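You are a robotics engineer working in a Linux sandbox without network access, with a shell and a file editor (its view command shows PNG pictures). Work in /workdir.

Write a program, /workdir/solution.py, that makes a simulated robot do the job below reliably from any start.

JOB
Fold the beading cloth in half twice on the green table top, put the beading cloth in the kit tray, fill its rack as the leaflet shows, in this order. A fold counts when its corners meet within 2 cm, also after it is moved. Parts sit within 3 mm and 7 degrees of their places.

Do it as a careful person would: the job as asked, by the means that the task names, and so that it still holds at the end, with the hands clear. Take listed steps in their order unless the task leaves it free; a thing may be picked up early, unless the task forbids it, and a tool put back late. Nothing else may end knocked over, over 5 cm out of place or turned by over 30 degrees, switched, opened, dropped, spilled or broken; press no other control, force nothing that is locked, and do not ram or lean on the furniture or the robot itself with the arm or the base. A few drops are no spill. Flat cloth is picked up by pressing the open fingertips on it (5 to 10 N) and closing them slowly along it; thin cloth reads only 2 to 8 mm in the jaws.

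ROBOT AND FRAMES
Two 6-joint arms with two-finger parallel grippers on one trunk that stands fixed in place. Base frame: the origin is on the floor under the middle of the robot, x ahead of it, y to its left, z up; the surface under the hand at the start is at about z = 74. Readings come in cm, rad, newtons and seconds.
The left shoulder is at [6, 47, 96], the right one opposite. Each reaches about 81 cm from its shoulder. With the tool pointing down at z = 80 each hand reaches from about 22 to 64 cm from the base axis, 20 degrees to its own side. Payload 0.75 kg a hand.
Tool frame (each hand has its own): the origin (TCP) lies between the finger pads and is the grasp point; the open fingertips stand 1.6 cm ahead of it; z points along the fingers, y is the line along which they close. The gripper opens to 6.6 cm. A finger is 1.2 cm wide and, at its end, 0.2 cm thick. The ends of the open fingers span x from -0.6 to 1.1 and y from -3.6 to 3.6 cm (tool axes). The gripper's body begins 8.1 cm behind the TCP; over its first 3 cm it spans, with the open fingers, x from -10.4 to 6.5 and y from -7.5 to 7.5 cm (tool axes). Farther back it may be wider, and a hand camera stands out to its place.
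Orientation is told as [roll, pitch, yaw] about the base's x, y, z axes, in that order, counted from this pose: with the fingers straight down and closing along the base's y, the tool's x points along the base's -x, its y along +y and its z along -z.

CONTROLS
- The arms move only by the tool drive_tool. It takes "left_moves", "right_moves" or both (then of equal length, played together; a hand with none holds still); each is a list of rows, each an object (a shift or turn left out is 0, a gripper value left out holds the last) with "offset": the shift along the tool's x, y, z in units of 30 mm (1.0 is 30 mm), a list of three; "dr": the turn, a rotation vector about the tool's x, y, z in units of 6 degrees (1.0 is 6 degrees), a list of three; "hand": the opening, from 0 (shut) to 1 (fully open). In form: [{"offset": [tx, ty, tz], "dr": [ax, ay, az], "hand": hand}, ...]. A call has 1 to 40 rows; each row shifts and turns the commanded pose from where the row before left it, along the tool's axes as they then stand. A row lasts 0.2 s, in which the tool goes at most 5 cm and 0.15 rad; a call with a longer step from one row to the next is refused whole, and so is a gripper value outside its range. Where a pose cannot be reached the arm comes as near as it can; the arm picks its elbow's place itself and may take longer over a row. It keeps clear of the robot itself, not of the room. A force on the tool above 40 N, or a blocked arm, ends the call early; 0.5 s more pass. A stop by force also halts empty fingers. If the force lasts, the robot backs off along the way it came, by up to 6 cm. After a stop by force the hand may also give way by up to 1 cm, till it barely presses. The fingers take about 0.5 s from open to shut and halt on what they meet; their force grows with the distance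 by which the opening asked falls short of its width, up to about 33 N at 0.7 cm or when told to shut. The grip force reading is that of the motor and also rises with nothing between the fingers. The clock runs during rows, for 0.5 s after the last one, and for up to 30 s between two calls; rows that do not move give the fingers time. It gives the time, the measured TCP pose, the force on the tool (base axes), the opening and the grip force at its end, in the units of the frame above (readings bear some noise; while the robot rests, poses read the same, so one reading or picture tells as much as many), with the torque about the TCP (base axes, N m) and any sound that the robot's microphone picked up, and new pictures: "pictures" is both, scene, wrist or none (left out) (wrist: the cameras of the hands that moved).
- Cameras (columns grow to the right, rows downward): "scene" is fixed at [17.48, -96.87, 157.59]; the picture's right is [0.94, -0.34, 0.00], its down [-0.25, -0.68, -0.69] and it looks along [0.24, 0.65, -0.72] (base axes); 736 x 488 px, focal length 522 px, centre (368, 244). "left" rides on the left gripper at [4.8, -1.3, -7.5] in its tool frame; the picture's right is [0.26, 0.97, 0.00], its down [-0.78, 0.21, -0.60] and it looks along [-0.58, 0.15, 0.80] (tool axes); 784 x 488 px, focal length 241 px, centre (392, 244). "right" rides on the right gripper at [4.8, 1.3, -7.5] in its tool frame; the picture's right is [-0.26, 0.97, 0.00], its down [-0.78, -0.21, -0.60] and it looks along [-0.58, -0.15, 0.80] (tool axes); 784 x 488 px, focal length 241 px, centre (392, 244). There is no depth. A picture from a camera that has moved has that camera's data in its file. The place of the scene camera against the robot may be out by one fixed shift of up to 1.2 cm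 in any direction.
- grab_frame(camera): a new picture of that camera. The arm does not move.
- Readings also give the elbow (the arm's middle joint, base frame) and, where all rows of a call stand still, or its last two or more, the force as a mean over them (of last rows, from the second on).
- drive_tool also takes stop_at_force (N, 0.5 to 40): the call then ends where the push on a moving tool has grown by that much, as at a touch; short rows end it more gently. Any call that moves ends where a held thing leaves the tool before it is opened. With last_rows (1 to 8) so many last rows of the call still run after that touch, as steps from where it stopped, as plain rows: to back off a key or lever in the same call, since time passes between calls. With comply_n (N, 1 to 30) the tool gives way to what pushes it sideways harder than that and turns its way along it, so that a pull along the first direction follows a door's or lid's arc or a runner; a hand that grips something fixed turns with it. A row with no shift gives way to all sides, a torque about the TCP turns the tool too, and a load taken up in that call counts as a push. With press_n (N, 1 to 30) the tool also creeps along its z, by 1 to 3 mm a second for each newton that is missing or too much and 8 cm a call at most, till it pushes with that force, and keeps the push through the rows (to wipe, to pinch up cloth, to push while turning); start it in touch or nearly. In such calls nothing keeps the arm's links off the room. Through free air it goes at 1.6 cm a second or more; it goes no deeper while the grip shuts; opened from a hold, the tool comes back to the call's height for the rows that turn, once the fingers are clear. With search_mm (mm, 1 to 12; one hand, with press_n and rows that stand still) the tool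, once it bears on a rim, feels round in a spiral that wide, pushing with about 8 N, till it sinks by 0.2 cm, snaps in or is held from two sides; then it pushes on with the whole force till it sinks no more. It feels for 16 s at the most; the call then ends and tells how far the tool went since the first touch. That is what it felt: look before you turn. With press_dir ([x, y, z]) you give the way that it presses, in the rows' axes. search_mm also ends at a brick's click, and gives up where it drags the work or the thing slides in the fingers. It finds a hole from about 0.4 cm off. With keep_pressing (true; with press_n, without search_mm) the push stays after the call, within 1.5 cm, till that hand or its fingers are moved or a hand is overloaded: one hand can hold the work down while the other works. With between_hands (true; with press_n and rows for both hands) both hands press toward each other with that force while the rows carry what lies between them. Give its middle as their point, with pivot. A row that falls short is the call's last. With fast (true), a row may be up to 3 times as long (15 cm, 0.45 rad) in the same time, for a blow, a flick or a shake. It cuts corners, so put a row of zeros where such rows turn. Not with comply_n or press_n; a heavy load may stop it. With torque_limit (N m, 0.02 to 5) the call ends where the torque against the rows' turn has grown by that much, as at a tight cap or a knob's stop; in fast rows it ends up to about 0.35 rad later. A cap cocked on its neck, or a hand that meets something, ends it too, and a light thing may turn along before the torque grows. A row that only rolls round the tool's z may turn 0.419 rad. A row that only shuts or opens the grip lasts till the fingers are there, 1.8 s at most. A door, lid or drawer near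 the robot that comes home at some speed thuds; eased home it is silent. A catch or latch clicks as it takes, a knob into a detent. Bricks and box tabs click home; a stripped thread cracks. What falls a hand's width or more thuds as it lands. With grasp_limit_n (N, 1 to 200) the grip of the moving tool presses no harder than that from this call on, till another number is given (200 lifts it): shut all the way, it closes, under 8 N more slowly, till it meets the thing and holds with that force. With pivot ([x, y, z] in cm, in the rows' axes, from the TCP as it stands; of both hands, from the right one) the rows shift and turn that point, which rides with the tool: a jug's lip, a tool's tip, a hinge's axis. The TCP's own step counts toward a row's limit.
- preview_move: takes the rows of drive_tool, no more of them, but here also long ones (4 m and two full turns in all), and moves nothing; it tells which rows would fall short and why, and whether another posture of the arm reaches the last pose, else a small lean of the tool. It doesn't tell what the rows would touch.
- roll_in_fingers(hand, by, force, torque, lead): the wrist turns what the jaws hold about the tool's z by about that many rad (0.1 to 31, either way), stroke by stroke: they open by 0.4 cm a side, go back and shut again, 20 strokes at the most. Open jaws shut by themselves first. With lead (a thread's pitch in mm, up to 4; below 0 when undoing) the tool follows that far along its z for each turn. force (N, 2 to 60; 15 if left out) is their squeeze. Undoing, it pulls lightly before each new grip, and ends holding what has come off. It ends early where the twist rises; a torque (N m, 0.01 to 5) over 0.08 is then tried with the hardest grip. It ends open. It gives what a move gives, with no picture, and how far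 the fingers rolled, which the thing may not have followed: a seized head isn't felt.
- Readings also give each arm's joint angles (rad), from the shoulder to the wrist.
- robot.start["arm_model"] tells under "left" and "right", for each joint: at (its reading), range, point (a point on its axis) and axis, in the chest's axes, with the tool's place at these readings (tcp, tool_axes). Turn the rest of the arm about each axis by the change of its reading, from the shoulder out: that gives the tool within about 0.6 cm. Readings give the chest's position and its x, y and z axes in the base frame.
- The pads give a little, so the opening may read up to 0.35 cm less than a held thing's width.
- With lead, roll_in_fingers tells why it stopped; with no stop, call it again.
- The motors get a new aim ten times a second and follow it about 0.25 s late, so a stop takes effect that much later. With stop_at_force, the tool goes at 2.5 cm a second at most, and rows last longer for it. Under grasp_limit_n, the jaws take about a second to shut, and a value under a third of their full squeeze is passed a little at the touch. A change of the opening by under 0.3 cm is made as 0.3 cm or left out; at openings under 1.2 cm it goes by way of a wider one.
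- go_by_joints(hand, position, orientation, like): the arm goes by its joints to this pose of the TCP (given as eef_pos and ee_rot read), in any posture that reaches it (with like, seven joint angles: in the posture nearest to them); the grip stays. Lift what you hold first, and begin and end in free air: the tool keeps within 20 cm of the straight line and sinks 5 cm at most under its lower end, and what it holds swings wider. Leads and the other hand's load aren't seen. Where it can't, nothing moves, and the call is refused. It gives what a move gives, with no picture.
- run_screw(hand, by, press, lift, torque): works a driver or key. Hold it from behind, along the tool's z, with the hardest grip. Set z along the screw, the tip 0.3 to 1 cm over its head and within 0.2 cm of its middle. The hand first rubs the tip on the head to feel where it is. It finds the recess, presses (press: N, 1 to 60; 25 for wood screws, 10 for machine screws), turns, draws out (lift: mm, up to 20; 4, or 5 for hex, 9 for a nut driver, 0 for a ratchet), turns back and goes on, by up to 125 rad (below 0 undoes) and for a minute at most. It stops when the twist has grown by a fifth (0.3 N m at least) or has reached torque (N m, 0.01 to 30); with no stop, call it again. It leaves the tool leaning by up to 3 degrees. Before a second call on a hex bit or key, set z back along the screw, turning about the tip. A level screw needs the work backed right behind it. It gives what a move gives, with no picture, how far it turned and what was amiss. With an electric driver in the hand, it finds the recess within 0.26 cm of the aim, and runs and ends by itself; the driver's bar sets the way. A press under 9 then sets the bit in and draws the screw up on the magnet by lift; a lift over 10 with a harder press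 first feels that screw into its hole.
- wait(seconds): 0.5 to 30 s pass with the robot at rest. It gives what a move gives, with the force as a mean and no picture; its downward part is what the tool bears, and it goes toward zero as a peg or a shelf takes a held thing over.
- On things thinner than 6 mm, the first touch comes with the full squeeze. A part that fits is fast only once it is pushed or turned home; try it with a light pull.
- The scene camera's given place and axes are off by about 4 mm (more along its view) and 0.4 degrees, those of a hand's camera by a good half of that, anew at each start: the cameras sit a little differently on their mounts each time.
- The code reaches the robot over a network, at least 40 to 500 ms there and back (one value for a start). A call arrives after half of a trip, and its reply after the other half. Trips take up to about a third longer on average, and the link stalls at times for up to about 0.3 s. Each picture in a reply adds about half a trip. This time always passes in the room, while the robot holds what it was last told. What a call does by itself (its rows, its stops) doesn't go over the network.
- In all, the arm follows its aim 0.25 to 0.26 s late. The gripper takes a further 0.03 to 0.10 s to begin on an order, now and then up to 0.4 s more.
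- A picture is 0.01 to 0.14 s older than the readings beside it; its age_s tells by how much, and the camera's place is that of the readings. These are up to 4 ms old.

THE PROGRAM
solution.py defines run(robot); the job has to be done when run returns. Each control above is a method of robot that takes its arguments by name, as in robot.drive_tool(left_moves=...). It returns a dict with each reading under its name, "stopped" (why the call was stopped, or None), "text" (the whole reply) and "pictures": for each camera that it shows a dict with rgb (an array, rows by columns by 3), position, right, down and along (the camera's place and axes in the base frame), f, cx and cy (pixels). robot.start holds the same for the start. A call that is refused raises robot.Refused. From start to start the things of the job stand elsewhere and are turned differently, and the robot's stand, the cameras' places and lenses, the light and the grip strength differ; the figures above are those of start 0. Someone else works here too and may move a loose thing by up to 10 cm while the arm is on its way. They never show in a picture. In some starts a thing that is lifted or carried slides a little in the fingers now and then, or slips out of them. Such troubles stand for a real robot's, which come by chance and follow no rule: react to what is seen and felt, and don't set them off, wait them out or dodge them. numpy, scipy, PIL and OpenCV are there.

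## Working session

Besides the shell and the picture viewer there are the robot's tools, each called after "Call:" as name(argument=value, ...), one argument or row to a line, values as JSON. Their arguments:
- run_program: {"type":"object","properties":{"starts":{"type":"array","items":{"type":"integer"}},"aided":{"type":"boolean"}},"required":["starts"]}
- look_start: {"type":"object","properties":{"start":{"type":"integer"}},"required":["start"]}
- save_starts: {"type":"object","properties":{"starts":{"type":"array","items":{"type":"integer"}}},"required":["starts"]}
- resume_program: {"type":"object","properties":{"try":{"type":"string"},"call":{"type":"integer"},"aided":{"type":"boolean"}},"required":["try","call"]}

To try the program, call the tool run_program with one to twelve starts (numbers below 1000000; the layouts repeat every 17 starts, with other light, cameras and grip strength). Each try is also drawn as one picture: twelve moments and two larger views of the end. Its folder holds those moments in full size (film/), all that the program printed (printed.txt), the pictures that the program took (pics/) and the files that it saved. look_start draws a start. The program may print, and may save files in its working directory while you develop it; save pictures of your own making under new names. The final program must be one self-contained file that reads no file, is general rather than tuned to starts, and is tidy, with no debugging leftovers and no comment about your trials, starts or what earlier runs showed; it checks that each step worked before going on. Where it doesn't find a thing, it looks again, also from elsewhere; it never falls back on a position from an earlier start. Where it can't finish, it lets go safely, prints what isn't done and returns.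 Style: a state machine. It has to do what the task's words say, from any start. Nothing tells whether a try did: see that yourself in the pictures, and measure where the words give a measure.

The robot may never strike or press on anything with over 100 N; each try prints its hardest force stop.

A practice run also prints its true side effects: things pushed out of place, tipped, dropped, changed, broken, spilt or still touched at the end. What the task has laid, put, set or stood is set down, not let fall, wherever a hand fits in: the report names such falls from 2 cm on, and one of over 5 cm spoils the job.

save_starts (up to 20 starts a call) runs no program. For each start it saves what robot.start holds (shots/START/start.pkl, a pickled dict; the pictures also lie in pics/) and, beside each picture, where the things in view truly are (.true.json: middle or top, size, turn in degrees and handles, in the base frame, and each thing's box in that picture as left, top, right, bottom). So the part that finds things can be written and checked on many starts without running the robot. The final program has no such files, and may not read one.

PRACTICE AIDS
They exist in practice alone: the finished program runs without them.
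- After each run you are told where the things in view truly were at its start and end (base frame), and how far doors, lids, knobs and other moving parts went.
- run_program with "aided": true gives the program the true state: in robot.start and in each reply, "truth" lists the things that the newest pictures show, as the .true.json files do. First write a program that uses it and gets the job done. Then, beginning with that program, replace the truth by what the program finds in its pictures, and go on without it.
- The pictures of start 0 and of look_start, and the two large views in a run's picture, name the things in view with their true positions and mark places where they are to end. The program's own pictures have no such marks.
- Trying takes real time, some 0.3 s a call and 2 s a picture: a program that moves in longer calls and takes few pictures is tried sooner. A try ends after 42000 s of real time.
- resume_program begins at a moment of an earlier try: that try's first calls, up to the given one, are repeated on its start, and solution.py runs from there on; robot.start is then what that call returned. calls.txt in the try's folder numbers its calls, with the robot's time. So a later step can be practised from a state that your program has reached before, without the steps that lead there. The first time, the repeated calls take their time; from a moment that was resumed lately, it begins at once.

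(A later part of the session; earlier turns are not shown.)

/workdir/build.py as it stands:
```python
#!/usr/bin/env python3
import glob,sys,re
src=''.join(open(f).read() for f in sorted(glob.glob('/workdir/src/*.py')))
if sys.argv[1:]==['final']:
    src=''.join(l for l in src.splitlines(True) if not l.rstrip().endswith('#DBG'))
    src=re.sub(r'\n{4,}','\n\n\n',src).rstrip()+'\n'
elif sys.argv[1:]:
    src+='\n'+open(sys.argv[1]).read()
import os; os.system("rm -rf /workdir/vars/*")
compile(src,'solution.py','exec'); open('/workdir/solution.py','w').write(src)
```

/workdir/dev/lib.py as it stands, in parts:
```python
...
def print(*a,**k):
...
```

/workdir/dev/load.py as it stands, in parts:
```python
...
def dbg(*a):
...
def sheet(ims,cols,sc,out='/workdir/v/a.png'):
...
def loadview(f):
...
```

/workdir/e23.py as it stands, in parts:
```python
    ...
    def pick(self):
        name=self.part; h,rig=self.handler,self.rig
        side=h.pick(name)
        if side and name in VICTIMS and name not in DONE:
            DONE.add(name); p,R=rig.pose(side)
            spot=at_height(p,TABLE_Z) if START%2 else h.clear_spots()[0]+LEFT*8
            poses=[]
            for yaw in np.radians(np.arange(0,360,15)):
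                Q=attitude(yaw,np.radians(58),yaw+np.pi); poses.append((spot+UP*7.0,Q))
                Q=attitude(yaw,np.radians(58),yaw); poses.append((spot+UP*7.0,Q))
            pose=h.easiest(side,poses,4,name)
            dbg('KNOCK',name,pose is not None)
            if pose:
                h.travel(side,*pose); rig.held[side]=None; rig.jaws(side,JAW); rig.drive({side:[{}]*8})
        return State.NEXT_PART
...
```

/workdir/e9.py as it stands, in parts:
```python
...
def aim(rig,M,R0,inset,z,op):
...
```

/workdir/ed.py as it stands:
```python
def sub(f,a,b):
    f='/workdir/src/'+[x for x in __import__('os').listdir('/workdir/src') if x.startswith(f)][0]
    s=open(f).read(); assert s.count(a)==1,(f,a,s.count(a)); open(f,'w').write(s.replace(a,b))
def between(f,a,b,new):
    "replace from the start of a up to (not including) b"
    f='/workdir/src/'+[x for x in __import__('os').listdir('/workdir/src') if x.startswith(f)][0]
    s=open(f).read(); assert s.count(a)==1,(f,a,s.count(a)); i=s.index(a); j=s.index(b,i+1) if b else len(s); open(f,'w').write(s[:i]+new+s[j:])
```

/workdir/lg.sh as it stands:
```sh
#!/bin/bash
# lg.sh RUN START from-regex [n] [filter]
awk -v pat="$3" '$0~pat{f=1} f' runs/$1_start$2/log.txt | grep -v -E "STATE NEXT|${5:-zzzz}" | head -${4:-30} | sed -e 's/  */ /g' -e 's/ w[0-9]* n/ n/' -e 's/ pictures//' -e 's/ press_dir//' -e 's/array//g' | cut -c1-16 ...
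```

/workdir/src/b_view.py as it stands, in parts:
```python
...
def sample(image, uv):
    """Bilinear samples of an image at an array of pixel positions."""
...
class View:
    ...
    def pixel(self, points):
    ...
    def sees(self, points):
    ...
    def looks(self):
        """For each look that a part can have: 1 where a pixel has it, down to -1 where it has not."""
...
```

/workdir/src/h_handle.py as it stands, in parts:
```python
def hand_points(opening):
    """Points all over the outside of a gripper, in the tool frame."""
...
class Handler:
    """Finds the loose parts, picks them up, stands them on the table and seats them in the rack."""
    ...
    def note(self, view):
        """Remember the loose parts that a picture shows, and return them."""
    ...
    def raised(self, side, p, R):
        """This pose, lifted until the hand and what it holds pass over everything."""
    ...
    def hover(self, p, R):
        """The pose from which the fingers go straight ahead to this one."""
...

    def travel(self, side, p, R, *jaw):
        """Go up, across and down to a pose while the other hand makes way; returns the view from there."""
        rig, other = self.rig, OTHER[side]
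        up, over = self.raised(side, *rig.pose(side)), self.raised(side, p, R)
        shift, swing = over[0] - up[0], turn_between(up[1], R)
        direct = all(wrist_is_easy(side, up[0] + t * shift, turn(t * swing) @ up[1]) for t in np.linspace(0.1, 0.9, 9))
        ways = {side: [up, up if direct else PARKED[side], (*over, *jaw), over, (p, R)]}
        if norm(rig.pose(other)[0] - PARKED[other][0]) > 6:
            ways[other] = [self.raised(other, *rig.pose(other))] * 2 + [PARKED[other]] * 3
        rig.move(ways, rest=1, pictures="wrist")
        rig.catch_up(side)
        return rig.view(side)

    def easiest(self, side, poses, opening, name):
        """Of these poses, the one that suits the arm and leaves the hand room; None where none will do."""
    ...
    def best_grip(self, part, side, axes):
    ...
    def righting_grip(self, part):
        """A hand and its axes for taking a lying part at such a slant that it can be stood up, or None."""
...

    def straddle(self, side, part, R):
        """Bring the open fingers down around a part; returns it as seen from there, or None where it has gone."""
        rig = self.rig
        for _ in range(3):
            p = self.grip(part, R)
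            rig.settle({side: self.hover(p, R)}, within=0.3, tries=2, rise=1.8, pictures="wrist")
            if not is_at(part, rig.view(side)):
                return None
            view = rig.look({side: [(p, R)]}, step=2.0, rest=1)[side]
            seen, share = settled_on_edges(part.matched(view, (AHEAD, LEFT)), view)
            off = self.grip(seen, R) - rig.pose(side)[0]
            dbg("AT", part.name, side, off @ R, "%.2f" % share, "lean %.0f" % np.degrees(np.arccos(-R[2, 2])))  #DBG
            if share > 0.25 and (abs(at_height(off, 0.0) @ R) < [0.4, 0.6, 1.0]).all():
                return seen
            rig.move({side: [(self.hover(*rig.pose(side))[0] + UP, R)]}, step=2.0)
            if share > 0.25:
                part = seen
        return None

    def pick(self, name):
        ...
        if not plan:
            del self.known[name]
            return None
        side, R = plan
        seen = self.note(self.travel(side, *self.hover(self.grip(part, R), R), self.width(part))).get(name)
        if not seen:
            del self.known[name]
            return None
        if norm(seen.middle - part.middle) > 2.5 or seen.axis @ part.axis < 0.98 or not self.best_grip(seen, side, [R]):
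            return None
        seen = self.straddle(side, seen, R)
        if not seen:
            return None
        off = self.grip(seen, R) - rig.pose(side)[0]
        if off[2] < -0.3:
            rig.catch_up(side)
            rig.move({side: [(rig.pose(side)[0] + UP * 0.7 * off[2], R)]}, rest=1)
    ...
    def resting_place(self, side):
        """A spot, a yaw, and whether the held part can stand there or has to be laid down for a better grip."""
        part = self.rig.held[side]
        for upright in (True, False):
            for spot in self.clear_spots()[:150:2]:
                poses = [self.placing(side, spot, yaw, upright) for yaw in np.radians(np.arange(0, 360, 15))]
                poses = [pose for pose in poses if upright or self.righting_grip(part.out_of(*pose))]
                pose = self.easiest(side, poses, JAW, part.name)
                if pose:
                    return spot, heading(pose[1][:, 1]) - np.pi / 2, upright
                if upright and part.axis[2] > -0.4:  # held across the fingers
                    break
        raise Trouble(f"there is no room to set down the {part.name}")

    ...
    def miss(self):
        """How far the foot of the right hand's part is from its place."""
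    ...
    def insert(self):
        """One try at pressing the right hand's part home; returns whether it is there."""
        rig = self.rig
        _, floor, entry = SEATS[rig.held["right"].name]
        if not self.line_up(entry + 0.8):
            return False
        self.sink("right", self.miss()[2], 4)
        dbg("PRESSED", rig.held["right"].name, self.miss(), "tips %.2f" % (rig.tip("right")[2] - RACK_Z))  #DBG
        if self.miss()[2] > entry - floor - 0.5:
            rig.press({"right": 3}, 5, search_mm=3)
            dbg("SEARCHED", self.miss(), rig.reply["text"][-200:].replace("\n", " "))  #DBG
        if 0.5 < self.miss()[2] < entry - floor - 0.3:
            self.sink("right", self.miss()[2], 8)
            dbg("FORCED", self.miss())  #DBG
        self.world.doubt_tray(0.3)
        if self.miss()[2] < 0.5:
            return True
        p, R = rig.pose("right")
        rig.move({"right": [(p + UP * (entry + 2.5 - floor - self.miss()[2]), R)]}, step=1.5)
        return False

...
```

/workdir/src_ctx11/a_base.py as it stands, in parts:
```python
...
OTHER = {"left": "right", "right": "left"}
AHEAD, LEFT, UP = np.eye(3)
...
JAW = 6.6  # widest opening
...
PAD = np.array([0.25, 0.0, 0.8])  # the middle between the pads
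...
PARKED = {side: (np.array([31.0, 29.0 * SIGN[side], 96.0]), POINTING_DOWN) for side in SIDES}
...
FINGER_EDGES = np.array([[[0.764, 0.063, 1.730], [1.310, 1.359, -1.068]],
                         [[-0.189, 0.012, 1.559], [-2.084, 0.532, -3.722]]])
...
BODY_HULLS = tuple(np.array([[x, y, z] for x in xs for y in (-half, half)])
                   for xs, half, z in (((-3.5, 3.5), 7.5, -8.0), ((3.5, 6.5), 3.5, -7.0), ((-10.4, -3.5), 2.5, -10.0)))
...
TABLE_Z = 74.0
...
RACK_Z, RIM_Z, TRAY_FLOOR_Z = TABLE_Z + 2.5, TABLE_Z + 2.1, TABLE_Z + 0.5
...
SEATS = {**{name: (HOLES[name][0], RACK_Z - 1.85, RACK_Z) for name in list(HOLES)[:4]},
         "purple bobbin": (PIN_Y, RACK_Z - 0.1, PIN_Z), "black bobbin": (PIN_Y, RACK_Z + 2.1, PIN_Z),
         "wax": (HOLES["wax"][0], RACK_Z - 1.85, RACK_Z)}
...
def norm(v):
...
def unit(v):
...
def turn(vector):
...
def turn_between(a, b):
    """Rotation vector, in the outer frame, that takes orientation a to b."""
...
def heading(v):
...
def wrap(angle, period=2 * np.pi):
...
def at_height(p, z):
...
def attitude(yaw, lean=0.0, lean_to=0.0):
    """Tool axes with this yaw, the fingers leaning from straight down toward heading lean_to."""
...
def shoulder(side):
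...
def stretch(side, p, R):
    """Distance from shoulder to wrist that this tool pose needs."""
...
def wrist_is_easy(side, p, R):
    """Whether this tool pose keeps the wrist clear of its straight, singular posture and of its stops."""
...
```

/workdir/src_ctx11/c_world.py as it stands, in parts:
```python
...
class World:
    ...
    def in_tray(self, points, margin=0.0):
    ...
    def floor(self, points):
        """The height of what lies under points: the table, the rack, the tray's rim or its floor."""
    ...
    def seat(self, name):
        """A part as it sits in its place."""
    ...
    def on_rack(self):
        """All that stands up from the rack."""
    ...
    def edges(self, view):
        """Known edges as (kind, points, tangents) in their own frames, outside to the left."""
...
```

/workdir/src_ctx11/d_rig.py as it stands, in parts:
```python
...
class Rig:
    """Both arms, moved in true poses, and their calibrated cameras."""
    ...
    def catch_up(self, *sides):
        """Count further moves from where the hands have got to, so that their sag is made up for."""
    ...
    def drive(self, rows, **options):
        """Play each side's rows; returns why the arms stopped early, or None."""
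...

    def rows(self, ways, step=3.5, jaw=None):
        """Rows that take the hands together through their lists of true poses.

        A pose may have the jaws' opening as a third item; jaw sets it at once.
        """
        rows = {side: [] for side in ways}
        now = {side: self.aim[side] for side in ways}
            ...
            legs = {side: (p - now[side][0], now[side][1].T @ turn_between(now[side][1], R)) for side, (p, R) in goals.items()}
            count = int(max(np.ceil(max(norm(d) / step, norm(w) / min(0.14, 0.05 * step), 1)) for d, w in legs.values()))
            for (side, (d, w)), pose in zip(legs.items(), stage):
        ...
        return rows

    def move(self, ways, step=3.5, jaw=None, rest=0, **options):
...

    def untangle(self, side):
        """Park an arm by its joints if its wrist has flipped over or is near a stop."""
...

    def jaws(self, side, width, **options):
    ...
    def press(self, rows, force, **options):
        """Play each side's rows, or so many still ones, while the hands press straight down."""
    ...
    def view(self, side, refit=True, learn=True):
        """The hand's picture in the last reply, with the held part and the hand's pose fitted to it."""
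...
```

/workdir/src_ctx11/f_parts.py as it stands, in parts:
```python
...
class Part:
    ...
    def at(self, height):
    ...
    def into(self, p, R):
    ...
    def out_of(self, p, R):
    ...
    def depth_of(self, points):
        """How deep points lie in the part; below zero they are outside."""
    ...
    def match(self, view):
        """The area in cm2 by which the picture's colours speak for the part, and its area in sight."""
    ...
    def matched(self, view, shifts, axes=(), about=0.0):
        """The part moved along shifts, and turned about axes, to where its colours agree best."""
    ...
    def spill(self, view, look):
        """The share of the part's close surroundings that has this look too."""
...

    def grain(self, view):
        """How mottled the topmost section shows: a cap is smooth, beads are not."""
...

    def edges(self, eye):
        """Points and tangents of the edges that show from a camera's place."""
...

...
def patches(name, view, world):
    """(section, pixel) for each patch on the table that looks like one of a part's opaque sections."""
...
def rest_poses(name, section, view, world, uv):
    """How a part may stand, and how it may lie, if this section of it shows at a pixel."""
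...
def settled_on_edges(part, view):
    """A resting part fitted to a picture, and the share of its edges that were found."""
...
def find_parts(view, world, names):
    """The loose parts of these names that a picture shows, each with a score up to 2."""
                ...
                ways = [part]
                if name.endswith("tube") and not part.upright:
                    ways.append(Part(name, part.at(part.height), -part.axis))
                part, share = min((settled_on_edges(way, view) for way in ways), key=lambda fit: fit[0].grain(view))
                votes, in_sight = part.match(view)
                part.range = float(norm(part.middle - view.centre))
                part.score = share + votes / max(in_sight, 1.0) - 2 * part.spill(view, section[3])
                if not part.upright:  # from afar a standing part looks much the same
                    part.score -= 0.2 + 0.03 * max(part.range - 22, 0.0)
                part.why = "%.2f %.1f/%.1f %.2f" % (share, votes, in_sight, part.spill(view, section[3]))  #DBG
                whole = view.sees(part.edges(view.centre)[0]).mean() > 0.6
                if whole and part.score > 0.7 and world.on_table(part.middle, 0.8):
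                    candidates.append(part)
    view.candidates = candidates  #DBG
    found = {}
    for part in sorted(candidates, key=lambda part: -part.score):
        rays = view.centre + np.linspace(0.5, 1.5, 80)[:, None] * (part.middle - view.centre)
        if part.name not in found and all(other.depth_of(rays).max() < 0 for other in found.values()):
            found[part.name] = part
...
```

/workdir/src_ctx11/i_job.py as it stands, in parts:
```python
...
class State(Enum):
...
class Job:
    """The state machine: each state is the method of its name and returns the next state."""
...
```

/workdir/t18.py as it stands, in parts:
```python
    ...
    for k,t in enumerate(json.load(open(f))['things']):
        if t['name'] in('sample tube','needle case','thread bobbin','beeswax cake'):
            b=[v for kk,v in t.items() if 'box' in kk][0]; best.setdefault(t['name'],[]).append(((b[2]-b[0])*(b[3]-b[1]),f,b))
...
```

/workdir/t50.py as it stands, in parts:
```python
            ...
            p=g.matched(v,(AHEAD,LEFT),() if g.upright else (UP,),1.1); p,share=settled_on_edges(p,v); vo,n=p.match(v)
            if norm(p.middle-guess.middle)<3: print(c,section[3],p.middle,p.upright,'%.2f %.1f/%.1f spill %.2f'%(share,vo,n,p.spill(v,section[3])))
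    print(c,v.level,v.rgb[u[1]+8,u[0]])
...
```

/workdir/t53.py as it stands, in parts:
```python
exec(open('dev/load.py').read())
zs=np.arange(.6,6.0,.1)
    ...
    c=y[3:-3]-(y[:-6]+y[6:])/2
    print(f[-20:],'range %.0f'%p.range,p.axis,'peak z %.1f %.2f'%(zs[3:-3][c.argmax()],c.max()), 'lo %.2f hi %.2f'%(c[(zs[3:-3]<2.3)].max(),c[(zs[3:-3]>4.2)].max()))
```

```bash
cd /workdir && cat > t52.py <<'E'
exec(open('dev/load.py').read())
ims=[]
for f in sorted(glob.glob('runs/042_start6008/v[12][0-9][0-9]*.pkl')):
    v=loadview(f)
    t=[t for t in v.d['truth'] if t['name']=='beeswax cake']
    if not t: continue
    c=np.array(t[0]['centre'])
    if norm(c-v.centre)>15 or not v.sees(c[None])[0]: continue
    u=v.pixel(c).astype(int)
    im=np.pad(v.d['pic']['rgb'],((100,100),(100,100),(0,0)))[u[1]+20:u[1]+180,u[0]+20:u[0]+180].copy()
    cv2.putText(im,f[-13:-4],(2,10),0,.35,(255,0,0)); ims.append(im)
sheet(ims[:6],6,1.3)
E
python3 t52.py; grep -o "left hand.*" runs/042_start3023/log.txt | cut -c1-200; grep -h "preview" dev/*.py e*.py | head -5
```

```text
            try: r=robot.preview_move(**{h+'_moves':x for h,x in rows.items()}); dbg(far,yc,'yaw',round(yaw),lf,ln,r['text'][:230])
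```

View /workdir/v/a.png

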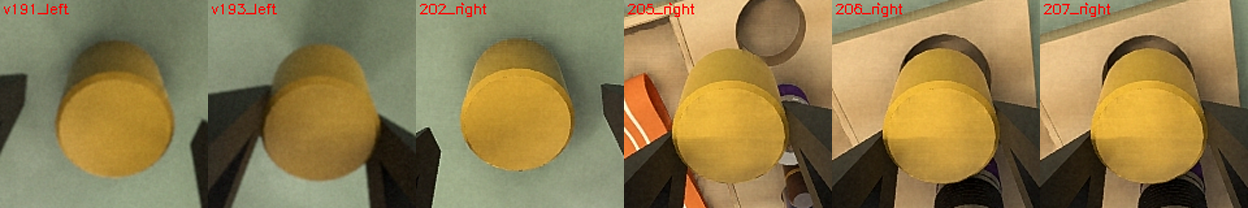

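```bash
cd /workdir && for s in 6012 3022; do python3 - $s <<'E'
import sys,re
L=open(f'/workdir/runs/042_start{sys.argv[1]}/log.txt').read().splitlines()
idx=[i for i,l in enumerate(L) if l.startswith('STATE SEAT')]
for a,b in zip(idx,idx[1:]):
    if L[a]==L[b]:
        for l in L[a:b+12]:
            if 'view ' not in l and 'settle' not in l and 'found' not in l: print(l[:150])
print('=====')
E
done | head -90
```

```text
STATE SEAT black bobbin
  [195] t459.6 w768 n19 r [ 40.45 -40.35  85.2 ] -0.36 F3.2 T-0.12 o2.54 g30.7 pictures 
     held? 0.81 of 0.00
     held [ 0.07 -0.    2.13] [0.47 0.04] 0.85 0.82
  [196] t461.6 w771 n5 r [ 38.61 -40.41  83.95] -0.14 F3.0 T-0.08 o2.54 g30.8 pictures 
     held? 0.12 of 0.85
STATE NEXT_PART black bobbin
STATE SEAT black bobbin
  [197] t463.6 w774 n6 r [ 40.34 -40.58  84.75] 0.50 F2.7 T-0.11 o2.54 g30.6 pictures 
     held? 0.23 of 0.85
     held [0.06 0.   2.47] [0.04 0.14] 0.31 0.78
  [198] t465.6 w778 n5 r [ 38.67 -40.57  84.49] -0.04 F2.9 T-0.13 o2.54 g30.4 pictures 
     held? 0.88 of 0.81
OVER [ 0.3  -0.05  3.46] [-0.29 -1.  ]
  [199] t467.5 w781 n5 r [ 38.33 -40.46  84.44] -0.18 F3.2 T-0.12 o2.54 g30.7 pictures 
=====
STATE SEAT black bobbin
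  [208] t612.9 w941 n9 r [ 35.51 -30.6   85.06] 0.18 F3.4 T-0.10 o2.55 g24.1 pictures 
     held? 0.88 of 0.00
     held [0.29 0.01 2.25] [-0.5   0.02] 0.88 0.93
  [209] t615.5 w945 n6 r [ 33.27 -30.8   83.99] -0.19 F3.2 T-0.04 o2.55 g23.9 pictures 
     held? 0.96 of 0.96
OVER [ 0.1  -0.03  3.12] [-0.19 -0.1 ]
  [210] t617.7 w948 n5 r [ 33.13 -30.95  84.21] -0.30 F2.9 T-0.04 o2.55 g24.3 pictures 
     held? 0.96 of 0.96
OVER [-0.02 -0.13  3.34] [-0.14  0.18]
  [211] t620.0 w951 n5 r [ 33.28 -30.71  84.16] 0.22 F2.2 T-0.07 o2.55 g24.0 pictures 
     held? 0.92 of 0.96
OVER [0.09 0.14 3.31] [0.04 0.12]
  [212] t622.2 w954 n5 r [ 33.21 -30.82  84.11] -0.04 F3.3 T-0.05 o2.55 g24.1 pictures 
     held? 0.96 of 0.96
OVER [0.04 0.03 3.27] [-0.05 -0.3 ]
  [213] t627.1 w960 n18 r [ 33.27 -30.83  81.18] -0.03 F2.9 T-0.06 o2.55 g24.2 press_n press_dir 
  [214] t629.0 w962 n5 r [ 33.25 -30.81  80.36] -0.01 F2.3 T-0.05 o2.55 g24.1 press_n press_dir 
PRESSED black bobbin [ 0.07  0.07 -0.49] tips 2.21
  [215] t630.6 w963 n2 r [ 33.14 -30.89  80.27] 0.33 F2.1 T0.05 o6.25 g0.3 
  [216] t632.6 w965 n5 r [ 32.64 -31.17  85.09] 1.54 F-4.7 T0.07 o6.25 g0.1 pictures 
SITS black bobbin [-0.   -0.07 -0.12] [0.19 0.73] 0.32 -3.1/8.0
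SITS black bobbin [-0.16 -0.46 -0.21] [0.87 0.17] 0.33 -0.7/8.0
STATE CHECK_RACK black bobbin
  [217] t637.3 w969 n17 r [ 33.34 -26.54  89.7 ] -0.36 F-1.4 T-0.08 o6.55 g0.0 pictures 
SITS red tube [-0.13  0.04  0.1 ] [1.19 0.92] 0.72 10.7/15.0
SITS green tube [-0.01  0.2   0.12] [-0.67 -0.3 ] 0.71 3.3/11.4
SITS blue tube [-0.05  0.11  0.14] [0.48 0.22] 0.89 3.3/9.5
SITS needle case [ 0.03 -0.07  0.13] [-1.84  1.85] 0.74 4.4/4.7
SITS purple bobbin [-0.07 -0.07 -0.04] [ 2.34 -1.54] 0.86 3.8/8.5
SITS black bobbin [-0.07 -0.01 -0.1 ] [0.69 0.68] 0.30 -2.9/8.4
SITS black bobbin [-0.39  0.4  -0.23] [ 1.19 -0.12] 0.45 0.1/8.4
SITS wax [-0.   -0.    0.08] [ 0.19 -0.13] 0.25 -12.2/15.6
SITS wax [-0.34  0.61 -0.15] [ 0.09 -0.25] 0.50 -11.9/15.3
  [218] t642.1 w974 n17 r [ 33.2  -30.68  86.89] 0.05 F-2.0 T-0.07 o6.55 g0.1 pictures 
SITS black bobbin [-0.01 -0.04 -0.19] [ 0.62 -0.42] 0.35 -1.7/7.9
SITS black bobbin [-0.2  -0.3  -0.24] [-0.31 -0.71] 0.31 -0.1/7.8
STATE NEXT_PART black bobbin
STATE SEARCH black bobbin
  [219] t646.8 w978 n17 l [30.39 30.42 97.5 ] 1.03 F-1.7 T-0.02 o6.58 g0.0 r [ 30.89 -29.47  95.59] -0.60 F-3.2 T0.06 o6.55 g0.1 pictures 
STATE PICK black bobbin
  [220] t651.3 w982 n13 l [39.51 14.18 84.56] 0.01 F2.3 T-0.14 o4.97 g0.0 pictures 
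  [221] t654.1 w985 n6 l [39.88 13.96 84.16] -1.20 F2.5 T-0.03 o4.97 g0.1 pictures 
  [222] t656.5 w987 n6 l [39.39 14.06 84.01] 0.39 F2.4 T-0.04 o4.97 g0.0 pictures 
     is_at [ 0.01 -0.03  0.  ] 0.88 2.2/8.4
  [223] t659.2 w989 n7 l [34.98  9.39 75.87] 0.29 F3.1 T-0.07 o4.97 g0.1 pictures 
AT black bobbin left [ 0.08  0.   -0.07] 0.68 lean 38
  [224] t661.1 w991 n2 l [34.97  9.34 75.82] 0.30 F4.7 T-0.16 o2.58 g23.8 
STATE NEXT_PART black bobbin
STATE SET_DOWN black bobbin
  [225] t666.4 w998 n22 l [33.45  0.51 78.64] 0.72 F3.4 T-0.13 o2.58 g23.8 pictures 
     held? 0.44 of 0.00
     held [ 1.44 -0.01  1.39] [-46.06   0.14] 0.69 0.89
  [226] t668.4 w1000 n3 l [33.72 -0.03 76.82] 0.35 F4.0 T-0.02 o2.58 g23.4 
  [227] t670.0 w1002 n7 l [33.77 -0.03 76.28] 0.41 F4.6 T-0.11 o2.58 g23.5 press_n press_dir 
  [228] t671.1 w1003 n5 l [33.78 -0.05 76.28] 0.41 F4.9 T-0.10 o2.58 g23.7 press_n press_dir 
STOOD black bobbin [34.05 -0.05 74.3 ] [-0.11 -0.27]
  [229] t673.1 w1005 n2 l [33.8  -0.07 76.3 ] 0.26 F-0.1 T0.09 o6.28 g0.1 
  [230] t675.4 w1007 n7 l [33.79  0.08 84.6 ] 0.95 F-4.6 T-0.00 o6.28 g0.0 pictures 
STATE NEXT_PART black bobbin
STATE PICK black bobbin
  [231] t680.0 w1011 n15 r [34.61  0.02 84.55] -0.42 F3.5 T-0.04 o4.95 g0.0 l [30.73 28.96 95.26] -0.21 F-3.2 T-0.01 o6.28 g0.1 pictures 
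  [232] t683.2 w1015 n5 r [33.95  0.07 83.93] -0.07 F2.8 T0.06 o4.95 g0.0 pictures 
     is_at [-0.   -0.03 -0.  ] 0.90 6.3/7.8
  [233] t685.5 w1017 n5 r [34.14 -0.08 75.91] -0.03 F2.1 T0.09 o4.95 g0.0 pictures 
AT black bobbin right [-0.11 -0.04 -0.32] 0.77 lean 0
  [234] t687.8 w1019 n2 r [34.14 -0.19 75.85] 0.13 F2.4 T0.10 o2.58 g23.9 
STATE NEXT_PART black bobbin
STATE SEAT black bobbin
  [235] t692.0 w1024 n16 r [ 35.02 -30.67  84.97] -0.29 F3.3 T-0.10 o2.58 g24.1 pictures 
     held? 0.04 of 0.00
     held [0.09 0.   1.67] [-0.03  0.03] 0.85 0.95
  [236] t694.4 w1027 n5 r [ 33.34 -31.04  83.58] -0.42 F3.0 T-0.08 o2.58 g24.2 pictures 
     held? 0.88 of 0.88
```

```bash
cd /workdir && ./lg.sh 042 3022 "STATE PICK purple bobbin" 150 "view |settle|held\?|OVER|NEXT_PART" | cut -c1-170 | head -85
```

```text
STATE PICK purple bobbin
 [168] t487.2 n17 l [42.78 38.73 84.1 ] -0.72 F3.6 T0.08 o5.08 g0.0 r [ 30.7 -29.38 95. ] -0.74 F-4.5 T-0.03 o6.3 g0.0 
 found wax [58.63 39.37] 1.7; purple bobbin [42.61 39.06] 1.5;
 [169] t490.1 n5 l [42.89 39.26 83.99] 0.09 F3.2 T0.05 o5.08 g0.1 
 is_at [ 0. -0.02 0.01] 0.75 6.1/7.9
 [170] t492.5 n5 l [43.03 38.94 76.3 ] 0.08 F3.4 T0.02 o5.08 g0.1 
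AT purple bobbin left [ 0.16 -0.09 -0.12] 0.78 lean 0
 [171] t494.4 n2 l [43.02 39. 76.23] 0.38 F4.6 T0.11 o2.55 g23.9 
STATE SET_DOWN purple bobbin
 [172] t499.6 n21 l [33.73 -0.35 78.8 ] 0.30 F1.9 T0.02 o2.55 g24.0 
 held [0.45 0. 2.05] [-0.33 0.05] 0.93 0.88
 [173] t501.6 n3 l [34.16 -0.44 76.97] 0.20 F1.4 T-0.04 o2.55 g23.2 
 [174] t504.1 n8 l [34.15 -0.41 76.24] 0.19 F6.7 T0.02 o2.55 g24.2 press_n 
 [175] t506.1 n5 l [34.14 -0.42 76.24] 0.08 F6.0 T0.03 o2.55 g23.6 press_n 
STOOD purple bobbin [33.93 -0.03 74.18] [-0.09 0.1 ]
 [176] t507.6 n2 l [34.09 -0.3 75.94] -0.10 F2.0 T-0.05 o6.35 g0.0 
 [177] t510.2 n8 l [33.92 0.22 84.23] -0.09 F-4.7 T0.03 o6.35 g0.1 
 found purple bobbin [34.05 -0.1 ] 1.7;
STATE PICK purple bobbin
 [178] t514.8 n14 r [34.49 -0.35 83.36] -0.22 F1.5 T-0.02 o5.1 g0.0 l [31.01 28.91 95.64] -0.17 F-0.6 T0.07 o6.35 g0.0 
 found purple bobbin [33.95 -0.15] 1.7; wax [58.47 39.27] 1.6;
 [179] t518.5 n6 r [33.63 0.22 83.5 ] -0.20 F0.0 T0.05 o5.1 g0.0 
 [180] t520.7 n5 r [34.14 0.09 84.2 ] 0.21 F1.1 T0.08 o5.1 g0.0 
 is_at [ 0.04 -0.02 -0.01] 0.82 6.4/7.9
 [181] t523.2 n6 r [34.09 0.06 76.44] 0.04 F2.3 T-0.07 o5.1 g0.0 
AT purple bobbin right [0.03 0.01 0.11] 0.80 lean 0
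 [182] t525.1 n2 r [34.16 0.1 76.45] -0.00 F3.9 T-0.08 o2.6 g23.7 
STATE SEAT purple bobbin
 [183] t529.3 n16 r [ 35.68 -30.28 85.38] -0.18 F2.9 T-0.07 o2.6 g24.1 
 held [0.37 0.01 2.27] [-0.1 -0.02] 0.83 0.90
 [184] t531.6 n5 r [ 33.53 -30.5 84.22] 0.02 F1.9 T-0.11 o2.6 g23.8 
 [185] t536.5 n18 r [ 33.57 -30.54 81.23] 0.02 F2.6 T-0.07 o2.6 g23.9 press_n 
 [186] t540.4 n15 r [ 33.62 -30.53 78.74] 0.12 F6.3 T-0.17 o2.6 g24.0 press_n 
PRESSED purple bobbin [ 0.11 -0.03 0.07] tips 0.59
 [187] t542.8 n2 r [ 33.66 -30.55 78.74] -0.11 F0.1 T-0.08 o6.3 g0.1 
 [188] t545.0 n6 r [ 32.89 -30.94 85.17] 1.37 F-5.4 T0.03 o6.3 g0.0 
SITS purple bobbin [ 0.06 -0. -0.02] [0.79 1.81] 0.82 3.5/8.0
STATE PICK black bobbin
 [189] t549.8 n17 l [29.92 33.91 84.18] -0.68 F3.7 T-0.03 o4.85 g0.1 r [ 30.76 -29.54 95.17] -0.68 F-3.0 T-0.04 o6.3 g0.1 
 found black bobbin [29.57 34.54] 1.7;
 [190] t552.5 n5 l [29.91 34.64 83.96] 0.02 F2.6 T-0.00 o4.85 g0.0 
 is_at [-0. -0. -0.] 0.82 6.2/7.9
 [191] t554.8 n5 l [29.96 34.37 76.2 ] 0.24 F3.0 T-0.00 o4.85 g0.0 
AT black bobbin left [ 0.17 -0.12 -0.06] 0.84 lean 0
 [192] t556.7 n2 l [29.93 34.38 76.13] 0.02 F3.7 T0.01 o2.58 g24.1 
KNOCK black bobbin True
 [193] t562.3 n23 l [33.89 8.23 80.47] -0.77 F2.9 T-0.11 o2.58 g24.1 
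 held [0.41 0.01 2.06] [-0.17 -0.05] 0.93 0.88
 [194] t564.3 n2 l [33.87 8.22 80.47] -0.79 F2.8 T0.01 o6.58 g0.2 
 [195] t566.8 n8 l [33.87 8.21 80.45] -0.79 F1.5 T0.03 o6.58 g0.1 
STATE SEARCH black bobbin
 [196] t572.8 n25 l [29.84 29.78 97.6 ] -0.19 F0.9 T-0.06 o6.58 g0.1 
 found wax [58.51 39.64] 1.7;
 [197] t576.2 n9 l [41.67 32.17 98.37] -0.42 F-2.2 T0.03 o6.58 g0.0 
 found wax [58.51 39.5 ] 1.7;
 [198] t579.3 n9 l [54.03 31.93 95.79] 0.07 F-2.4 T0.06 o6.58 g0.0 
 found wax [58.51 39.4 ] 1.7;
 [199] t583.2 n12 r [ 29.88 -10.54 95.33] -0.72 F-2.3 T-0.08 o6.6 g0.1 l [31.37 29.15 95.88] 0.18 F1.3 T-0.02 o6.58 g0.1 
 found
 [200] t587.7 n11 l [35.97 47.97 98.08] -0.53 F-1.9 T-0.03 o6.58 g0.0 r [ 31.06 -28.5 95.87] 0.28 F0.3 T0.11 o6.6 g0.0 
 found wax [58.44 39.63] 1.5;
 [201] t591.4 n11 r [ 43.97 -16.11 96.02] 0.40 F-0.3 T0.03 o6.6 g0.1 l [31.23 29.67 95.68] 0.79 F-0.6 T-0.07 o6.58 g0.1 
 found
 [202] t596.3 n13 r [ 26.28 -35.45 93.78] 0.24 F0.5 T0.03 o6.6 g0.1 
 found black bobbin [ 33.52 -30.78] 0.7;
STATE PICK black bobbin
 [203] t601.1 n15 r [ 33.84 -30.7 84.52] -0.40 F3.0 T-0.09 o4.9 g0.1 
 found black bobbin [ 33.5 -30.82] 0.8;
 [204] t603.9 n5 r [ 33.41 -30.39 84.01] -0.48 F2.6 T-0.03 o4.9 g0.0 
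 [205] t606.1 n5 r [ 33.46 -30.47 83.92] 0.26 F3.9 T0.00 o4.9 g0.0 
 is_at [ 0.01 -0.02 -0.03] 0.70 1.3/7.9
 [206] t608.2 n4 r [ 33.68 -30.62 78.7 ] 0.16 F2.6 T-0.06 o4.9 g0.0 
AT black bobbin right [0.02 0.13 0.13] 0.67 lean 0
 [207] t610.1 n2 r [ 33.66 -30.63 78.71] 0.18 F5.0 T-0.03 o2.55 g24.4 
STATE SEAT black bobbin
 [208] t612.9 n9 r [ 35.51 -30.6 85.06] 0.18 F3.4 T-0.10 o2.55 g24.1 
 held [0.29 0.01 2.25] [-0.5 0.02] 0.88 0.93
 [209] t615.5 n6 r [ 33.27 -30.8 83.99] -0.19 F3.2 T-0.04 o2.55 g23.9 
 [210] t617.7 n5 r [ 33.13 -30.95 84.21] -0.30 F2.9 T-0.04 o2.55 g24.3 
 [211] t620.0 n5 r [ 33.28 -30.71 84.16] 0.22 F2.2 T-0.07 o2.55 g24.0 
 [212] t622.2 n5 r [ 33.21 -30.82 84.11] -0.04 F3.3 T-0.05 o2.55 g24.1 
 [213] t627.1 n18 r [ 33.27 -30.83 81.18] -0.03 F2.9 T-0.06 o2.55 g24.2 press_n 
 [214] t629.0 n5 r [ 33.25 -30.81 80.36] -0.01 F2.3 T-0.05 o2.55 g24.1 press_n 
PRESSED black bobbin [ 0.07 0.07 -0.49] tips 2.21
 [215] t630.6 n2 r [ 33.14 -30.89 80.27] 0.33 F2.1 T0.05 o6.25 g0.3 
```

```bash
cd /workdir && cat > t54.py <<'E'
exec(open('dev/load.py').read())
ims=[]
for c in (196,197,199,201,202,219):
    f=glob.glob(f'runs/042_start3022/v{c}_*.pkl')[0]
    v=loadview(f); W=v.W
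    c0=np.array([35.0,9.4,75.4])
    u=v.pixel(c0).astype(int)
    print(c,u,'range %.0f'%norm(c0-v.centre),v.sees(c0[None]))
    if not v.sees(c0[None])[0]: continue
    crop=lambda im: np.pad(im,((50,50),(50,50),(0,0)))[u[1]+20:u[1]+80,u[0]+20:u[0]+80]
    ims+=[crop(v.rgb.astype(np.uint8)),crop(np.dstack([(v.looks['black']>0)*255,(v.looks['white']>0)*255,v.blind*255]).astype(np.uint8))]
    for section, uv in patches('black bobbin', v, W):
        for g in rest_poses('black bobbin', section, v, W, uv):
            p=g.matched(v,(AHEAD,LEFT),() if g.upright else (UP,),1.1); p,share=settled_on_edges(p,v); vo,n=p.match(v)
            if norm(p.middle-c0)<4: print('  ',section[3],p.middle,p.upright,'%.2f %.1f/%.1f spill %.2f'%(share,vo,n,p.spill(v,section[3])))
sheet(ims,6,3.5)
E
python3 t54.py
```

```text
196 [200 115] range 36 [ True]
   black [34.38  8.97 75.1 ] True 0.40 -3.3/11.4 spill 0.00
   black [34.32  9.13 75.36] False 0.82 4.5/9.4 spill 0.00
   black [34.    9.   75.37] False 0.31 2.1/8.7 spill 0.00
   black [34.43  8.93 75.08] True 0.40 -3.4/11.6 spill 0.00
   black [34.32  9.13 75.36] False 0.82 4.5/9.4 spill 0.00
   black [34.32  9.13 75.36] False 0.84 4.5/9.4 spill 0.00
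   white [34.43  8.95 75.09] True 0.36 -3.4/11.5 spill 0.00
   white [34.23  9.05 75.36] False 0.73 2.5/9.4 spill 0.00
   white [34.21  9.08 75.36] False 0.66 2.5/9.5 spill 0.00
   white [34.48  8.95 75.09] True 0.40 -3.5/11.5 spill 0.00
   white [34.32  9.14 75.36] False 0.81 4.5/9.4 spill 0.00
   white [34.3   9.16 75.36] False 0.71 4.5/9.4 spill 0.00
197 [148 -58] range 37 [False]
199 [592 123] range 35 [ True]
   black [34.56  8.88 75.08] True 0.33 -5.6/11.4 spill 0.00
   black [34.63  9.09 75.36] False 0.27 -1.4/8.7 spill 0.00
   black [34.6   8.71 75.36] False 0.41 -0.9/8.2 spill 0.00
   white [34.32  8.54 75.08] True 0.55 -7.0/11.3 spill 0.00
   white [34.58  8.62 75.35] False 0.37 -0.9/8.2 spill 0.00
   white [34.55  8.65 75.35] False 0.45 -0.8/8.0 spill 0.00
   white [35.84 10.06 75.1 ] True 0.18 -4.6/11.5 spill 0.03
   white [34.79  9.04 75.37] False 0.32 -1.3/8.2 spill 0.02
   white [34.54  8.55 75.37] False 0.39 -1.0/8.2 spill 0.02
201 [ 705 -111] range 38 [False]
202 [874  96] range 53 [False]
219 [184 103] range 36 [ True]
   black [34.43  8.94 75.09] True 0.40 -2.9/12.1 spill 0.00
   black [34.28  9.15 75.35] False 0.84 5.4/9.7 spill 0.00
   black [34.28  9.15 75.35] False 0.82 5.3/9.7 spill 0.00
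   black [34.44  8.94 75.1 ] True 0.33 -2.9/12.0 spill 0.00
   black [34.28  9.16 75.36] False 0.71 5.3/9.7 spill 0.00
   black [34.27  9.16 75.36] False 0.78 5.3/9.7 spill 0.00
   white [34.41  8.9  75.1 ] True 0.33 -3.0/12.1 spill 0.00
   white [34.17  9.09 75.35] False 0.64 2.8/10.0 spill 0.00
   white [34.21  9.09 75.35] False 0.73 2.6/10.3 spill 0.00
   white [34.41  8.93 75.1 ] True 0.36 -2.9/12.1 spill 0.00
   white [34.28  9.16 75.35] False 0.82 5.3/9.8 spill 0.00
   white [34.27  9.16 75.35] False 0.79 5.4/9.7 spill 0.00
```

View /workdir/v/a.png

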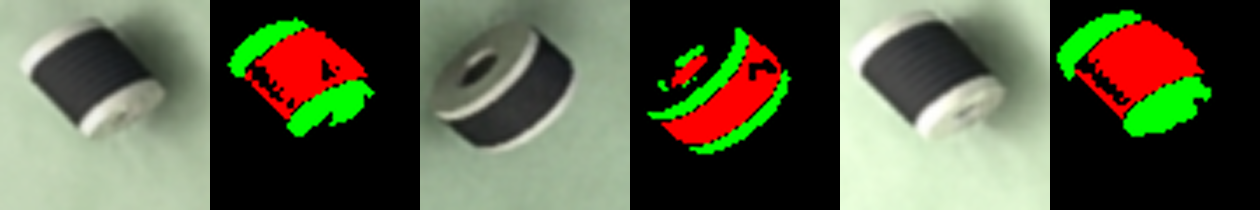

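```bash
cd /workdir && python3 - <<'E'
from ed import *
between('f','    def grain(self, view):','    def edges(self, eye):','''    def wrong_way(self, view):
        """How little the upper end of a lying part looks like its top.

        A tube's cap is smoother than its beads and the needle case has a brass ring;
        the wax is alike at both ends, so the one that faces the robot is taken.
        """
        aside = unit(np.cross(self.axis, view.centre - self.foot)) * self.radius
        arc = np.array([turn(self.axis * angle) @ aside for angle in np.linspace(-2.2, -0.94, 9)])

        def bands(image, low, high, count):
            return sample(image, view.pixel(self.at(np.linspace(low, high, count)[:, None, None]) + arc))

        if self.name.endswith("tube"):
            return np.median(bands(view.light, 5.48, 6.1, 5).std(axis=0))
        if self.name == "needle case":
            return -np.ptp(np.median(bands(view.light - view.blue, 4.2, 5.3, 12), axis=1))
        return self.axis[0]

''')
sub('f','''                if name.endswith("tube") and not part.upright:''','''                if not part.upright and not name.endswith("bobbin"):''')
sub('f','fit[0].grain(view))','fit[0].wrong_way(view))')
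sub('f','''                part.score = share + votes / max(in_sight, 1.0) - 2 * part.spill(view, section[3])
                if not part.upright:  # from afar a standing part looks much the same
                    part.score -= 0.2 + 0.03 * max(part.range - 22, 0.0)
''','''                likeness = share + votes / max(in_sight, 1.0) - 2 * part.spill(view, section[3])
                # From afar a standing part looks much like a lying one, and is the likelier.
                part.score = likeness - (0.0 if part.upright else 0.2 + 0.03 * max(part.range - 22, 0.0))
''')
sub('f','if whole and part.score > 0.7 and world','if whole and (part.score > 0.7 or likeness > 1.1) and world')
sub('f','''    found = {}
    for part in sorted(candidates''','''    found, seated = {}, [world.seat(name) for name in world.filled]
    for part in sorted(candidates''')
sub('f','for other in found.values()):','for other in (*found.values(), *seated)):')

sub('d','def rows(self, ways, step=3.5, jaw=None):','def rows(self, ways, step=3.5, jaw=None, swing=0.14):')
sub('d','min(0.14, 0.05 * step)','min(swing, 0.05 * step)')
sub('d','''    def untangle(self, side):''','''    def can_move(self, ways):
        """Whether the arms could follow these ways; nothing moves."""
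        rows = self.rows(ways, step=9.0, swing=0.35)
        try:
            text = self.robot.preview_move(**{side + "_moves": r for side, r in rows.items()})["text"]
        except self.robot.Refused as event:
            dbg("PREVIEW refused", event)  #DBG
            return False
        dbg("PREVIEW", text[:230].replace("\\n", " "))  #DBG
        return "fall short" not in text

    def untangle(self, side):'''.replace("except self.robot.Refused as event:\n            dbg(\"PREVIEW refused\", event)  #DBG","except self.robot.Refused:\n            dbg(\"PREVIEW refused\")  #DBG"))

between('h','    def travel(self','    def straddle(self','''    def route(self, side, p, R, *jaw):
        """The ways that take a hand up, across and down to a pose while the other hand makes way."""
        rig, other = self.rig, OTHER[side]
        up, over = self.raised(side, *rig.pose(side)), self.raised(side, p, R)
        shift, swing = over[0] - up[0], turn_between(up[1], R)
        direct = all(wrist_is_easy(side, up[0] + t * shift, turn(t * swing) @ up[1]) for t in np.linspace(0.1, 0.9, 9))
        ways = {side: [up, up if direct else PARKED[side], (*over, *jaw), over, (p, R)]}
        if norm(rig.pose(other)[0] - PARKED[other][0]) > 6:
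            ways[other] = [self.raised(other, *rig.pose(other))] * 2 + [PARKED[other]] * 3
        return ways

    def travel(self, side, p, R, *jaw):
        """Go to a pose and return the view from there."""
        self.rig.move(self.route(side, p, R, *jaw), rest=1, pictures="wrist")
        self.rig.catch_up(side)
        return self.rig.view(side)

    def can_reach(self, side, above, pose):
        """Whether the arm can travel to one pose and go straight on to another."""
        ways = self.route(side, *above)
        return self.rig.can_move({hand: way + [pose if hand == side else way[-1]] for hand, way in ways.items()})

    def suitable(self, side, poses, opening, name):
        """Those of these poses that suit the arm and leave the hand room, the best first."""
        others = [part for part in self.known.values() if part.name != name] + self.world.on_rack()
        hand, rated = hand_points(opening), []
        for p, R in poses:
            way = ((p, R), self.raised(side, p, R), self.raised(side, *self.hover(p, R)))
            if stretch(side, p, R) > self.REACH:
                continue
            if not all(stretch(side, *pose) < self.REACH + 1.5 and wrist_is_easy(side, *pose) for pose in way):
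                continue
            points = p + hand @ R.T
            room = min([1.2] + [-part.depth_of(points).max() for part in others if norm(part.middle - p) < 18])
            if room > 0.1 and (points[:, 2] - self.world.floor(points) > np.where(hand[:, 2] < -6.9, 0.7, -0.15)).all():
                twist = abs(wrap(heading(R[:, 1]) - np.pi / 2 - heading(p - shoulder(side))))
                rated.append((0.15 * twist + 1.5 * np.arccos(min(-R[2, 2], 1.0)) - room, p, R))
        return [(p, R) for _, p, R in sorted(rated, key=lambda item: item[0])]

    @staticmethod
    def width(part):
        return 2 * part.radius + 2.2

    def grip(self, part, R):
        """Where the TCP goes to take a part: the fingertips stay above the ground, and above the rack later on."""
        sunk = max(RACK_Z - SEATS[part.name][1], 0.0)
        p = part.at(max(part.height - 1.7, 0.85 * sunk + 1.35)) - R @ PAD
        tips = p[2] + FINGER_EDGES[:, 0] @ R[2]
        return p + UP * max(0.0, float(self.world.floor(part.middle)) + 0.3 - tips.min())

    def grips(self, part, side, axes):
        """The best few (hand, pose) for taking a part with one of these tool axes."""
        poses = self.suitable(side, [(self.grip(part, R), R) for R in axes], self.width(part), part.name)
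        return [(side, pose) for pose in poses[:10]]

    def righting_grips(self, part):
        """Grips that take a lying part at such a slant that it can be stood up."""
        axes = [attitude(heading(part.axis) + flip, lean, heading(-part.axis))
                for flip in (0, np.pi) for lean in np.radians(np.arange(34, 57, 4))]
        axes = [R for R in axes if ((self.grip(part, R) + np.vstack(BODY_HULLS) @ R.T - part.foot) @ part.axis).min() > 1.2]
        return self.grips(part, "right", axes) + self.grips(part, "left", axes)

    def all_grips(self, part):
        """The grips for a part, the most useful first."""
        if not part.upright:
            yield from self.righting_grips(part)
        yaws = np.radians(np.arange(0, 360, 15)) if part.upright else heading(part.axis) + np.array([0, np.pi])
        for side, leans in (("right", [0]), ("left", [0, 6, 12, 18, 24, 30, -12, -24]), ("right", [8, 16, 24, 32, -12, -24])):
            yield from self.grips(part, side, [attitude(yaw, lean, yaw) for yaw in yaws for lean in np.radians(leans)])

    def plan(self, part):
        """The hand and the tool axes for taking a part, or None."""
        return next(((side, pose[1]) for side, pose in self.all_grips(part)
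                     if self.can_reach(side, self.hover(*pose), pose)), None)

''')
sub('h','not self.best_grip(seen, side, [R])','not self.grips(seen, side, [R])')
sub('h','''self.righting_grip(part.out_of(*pose))]
                pose = self.easiest(side, poses, JAW, part.name)
                if pose:
                    return spot, heading(pose[1][:, 1]) - np.pi / 2, upright
''','''self.righting_grips(part.out_of(*pose))]
                for p, R in self.suitable(side, poses, JAW, part.name)[:2]:
                    if self.can_reach(side, (p + UP * 3.0, R), (p, R)):
                        return spot, heading(R[:, 1]) - np.pi / 2, upright
''')
sub('h','''        if self.miss()[2] < 0.5:
            return True
''','''        if self.miss()[2] < 0.5:
            rig.press({"right": 4}, 1)  # ease off, or the opening fingertips would drag the tray along
            return True
''')
E
sed -i 's/pose=h.easiest(side,poses,4,name)/pose=(h.suitable(side,poses,4,name)+[None])[0]/' e23.py
cat > t55.py <<'E'
exec(open('dev/load.py').read())
import re
from multiprocessing import Pool
KIND={'tube':'sample tube','case':'needle case','bobbin':'thread bobbin','wax':'beeswax cake'}
def one(f):
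    v=loadview(f); out=[]
    if v.d['held']: return out
    names=[n for n in SEATS if n not in v.W.filled]
    for n,p in find_parts(v,v.W,names).items():
        d=[(norm(np.array(t['centre'])-p.middle),t['tilt']) for t in v.d['truth'] if t['name']==KIND[n.split()[-1]]]
        d,tilt=min(d,default=(99,0))
        out.append((f[5:],n,p.middle,p.upright,round(p.score,2),round(p.range),round(d,1),tilt))
    return out
fs=[]
for d in glob.glob('runs/042_*'):
    L=open(d+'/log.txt').read().splitlines(); st=''
    for l in L:
        if l.startswith('STATE'): st=l.split()[1]
        m=re.match(r'  \[(\d+)\]',l)
        if m and st=='SEARCH': fs+=glob.glob(f'{d}/v{int(m[1]):03d}_*.pkl')
with Pool(2) as P: res=sum(P.map(one,fs,4),[])
print(len(fs),len(res))
for r in res:
    if r[6]>2 or not r[3] or r[7]>10: print(*r)
E
OMP_NUM_THREADS=1 python3 t55.py; OMP_NUM_THREADS=1 python3 t53.py | awk '{print $(NF-5)}' | tr '\n' ' '
```

```text
38 135
042_start3024/v054_left.pkl red tube [33.86 10.28 75.14] False 0.94 36 0.3 89
042_start3024/v152_left.pkl purple bobbin [31.9   6.49 75.05] True 1.41 38 6.3 60
042_start3023/v094_left.pkl blue tube [33.26 37.14 75.2 ] False 0.89 32 0.4 89
042_start3023/v123_left.pkl needle case [29.47 23.59 74.79] False 1.14 31 0.6 90
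042_start3022/v076_left.pkl green tube [33.75  9.07 75.16] False 0.68 37 0.4 89
042_start3022/v079_right.pkl green tube [33.73  8.98 75.18] False 0.69 35 0.4 89
042_start3022/v081_right.pkl needle case [ 41.87 -36.94  75.28] False 0.62 36 80.9 0
042_start3022/v087_left.pkl green tube [33.73  9.09 75.16] False 0.73 37 0.4 89
042_start3022/v196_left.pkl black bobbin [34.32  9.13 75.36] False 0.68 36 0.6 90
042_start3022/v219_left.pkl black bobbin [34.28  9.15 75.35] False 0.75 36 0.6 90
4.8 4.8 4.7 4.8 4.7 4.8 4.8 4.8 4.8 4.7 4.7 4.8 4.7 4.7 4.7 4.7 4.8 
```

```bash
cd /workdir && python3 - <<'E'
from ed import *
sub('f','''                if whole and (part.score > 0.7 or likeness > 1.1) and world''','''                plain = part.score > 0.7 or likeness > 1.1 and not world.in_tray(part.middle, 1.5)
                if whole and plain and world''')
E
cat > e27.py <<'E'
import os
START=int(os.getcwd().split('start')[-1])
if START>=3000 and START<4000:
    VICTIMS=[('red tube','purple bobbin'),('needle case','wax'),('green tube','black bobbin'),('blue tube','needle case')][START%4]
    DONE=set()
    def pick(self):
        name=self.part; h,rig=self.handler,self.rig
        side=h.pick(name)
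        if side and name in VICTIMS and name not in DONE:
            DONE.add(name); p,R=rig.pose(side)
            rng=np.random.default_rng(START+len(DONE))
            t=rng.random()
            spot=at_height(p,TABLE_Z)*(1-t)+t*np.array([35,0,TABLE_Z])
            poses=[]
            for yaw in np.radians(np.arange(0,360,15)):
                for f in (0,np.pi): poses.append((spot+UP*7.5,attitude(yaw,np.radians(58),yaw+f)))
            poses=h.suitable(side,poses,4,name); rng.shuffle(poses)
            pose=next((q for q in poses if h.can_reach(side,q,q)),None)
            dbg('KNOCK',name,pose is not None)
            if pose:
                h.travel(side,*pose); rig.held[side]=None; rig.jaws(side,JAW); rig.drive({side:[{}]*8})
        return State.NEXT_PART
    Job.pick=pick
E
sed -i 's/rng.shuffle(poses)/poses=[poses[i] for i in rng.permutation(len(poses))]/' e27.py
./build.py e27.py && python3 lint.py; OMP_NUM_THREADS=1 python3 smoke.py 2>&1 | tail -2 | cut -c1-100; rm -f runs/03[0-9]_*/v*.pkl.tmp; find runs -path "*04[01]_*" -name "v*.pkl" -delete; du -sh .
```

```text
unused ['info', 'pairs', 'why']
unused local pick {'R'}
long [1965]
Stopping: the step 'find tray' keeps failing.
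Not done: fold the cloth twice with its corners together, put the cloth in the tray, put the red tub
5.8G	.
```

```bash
cd /workdir && find runs -name "v*.pkl" ! -path "*042_*" ! -path "*028_*" -delete; du -sh .; cat > t56.py <<'E'
exec(open('dev/load.py').read())
VERB=False
class Rob:
    class Refused(Exception): pass
    start=pickle.load(open('shots/0/start.pkl','rb'))
    n=0
    def preview_move(s,**k):
        s.n+=1; s.most=max(getattr(s,'most',0),*[len(r) for r in k.values()]); assert len({len(r) for r in k.values()})==1
        return {'text':'every row is in reach' if s.n%3==0 else 'left hand would fall short'}
r=Rob(); rig=Rig(r); v=loadview('runs/042_start3023/v123_left.pkl'); rig.world.__dict__.update(v.W.__dict__); h=Handler(rig)
h.note(v)
for n,p in h.known.items():
    t=time.time(); s,R=h.plan(p); print(n,s,R[:,2],r.n,r.most,round(time.time()-t,2))
    rig.aim[s]=(h.grip(p,R),R); rig.held[s]=p.into(*rig.aim[s]); print(h.resting_place(s)); rig.held[s]=None
E
OMP_NUM_THREADS=1 python3 t56.py
```

```text
4.3G	.
purple bobbin left [ 0.  0. -1.] 3 9 0.09
(array([30., -2., 74.]), -1.0471975511965974, True)
wax left [ 0.  0. -1.] 9 12 0.1
(array([30., -2., 74.]), -1.0471975511965979, True)
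black bobbin left [ 0.  0. -1.] 15 12 0.1
(array([30., -2., 74.]), -1.0471975511965979, True)
needle case left [-0.67 -0.01 -0.74] 21 12 0.03
(array([30., -2., 74.]), -1.5707963267948968, True)
```

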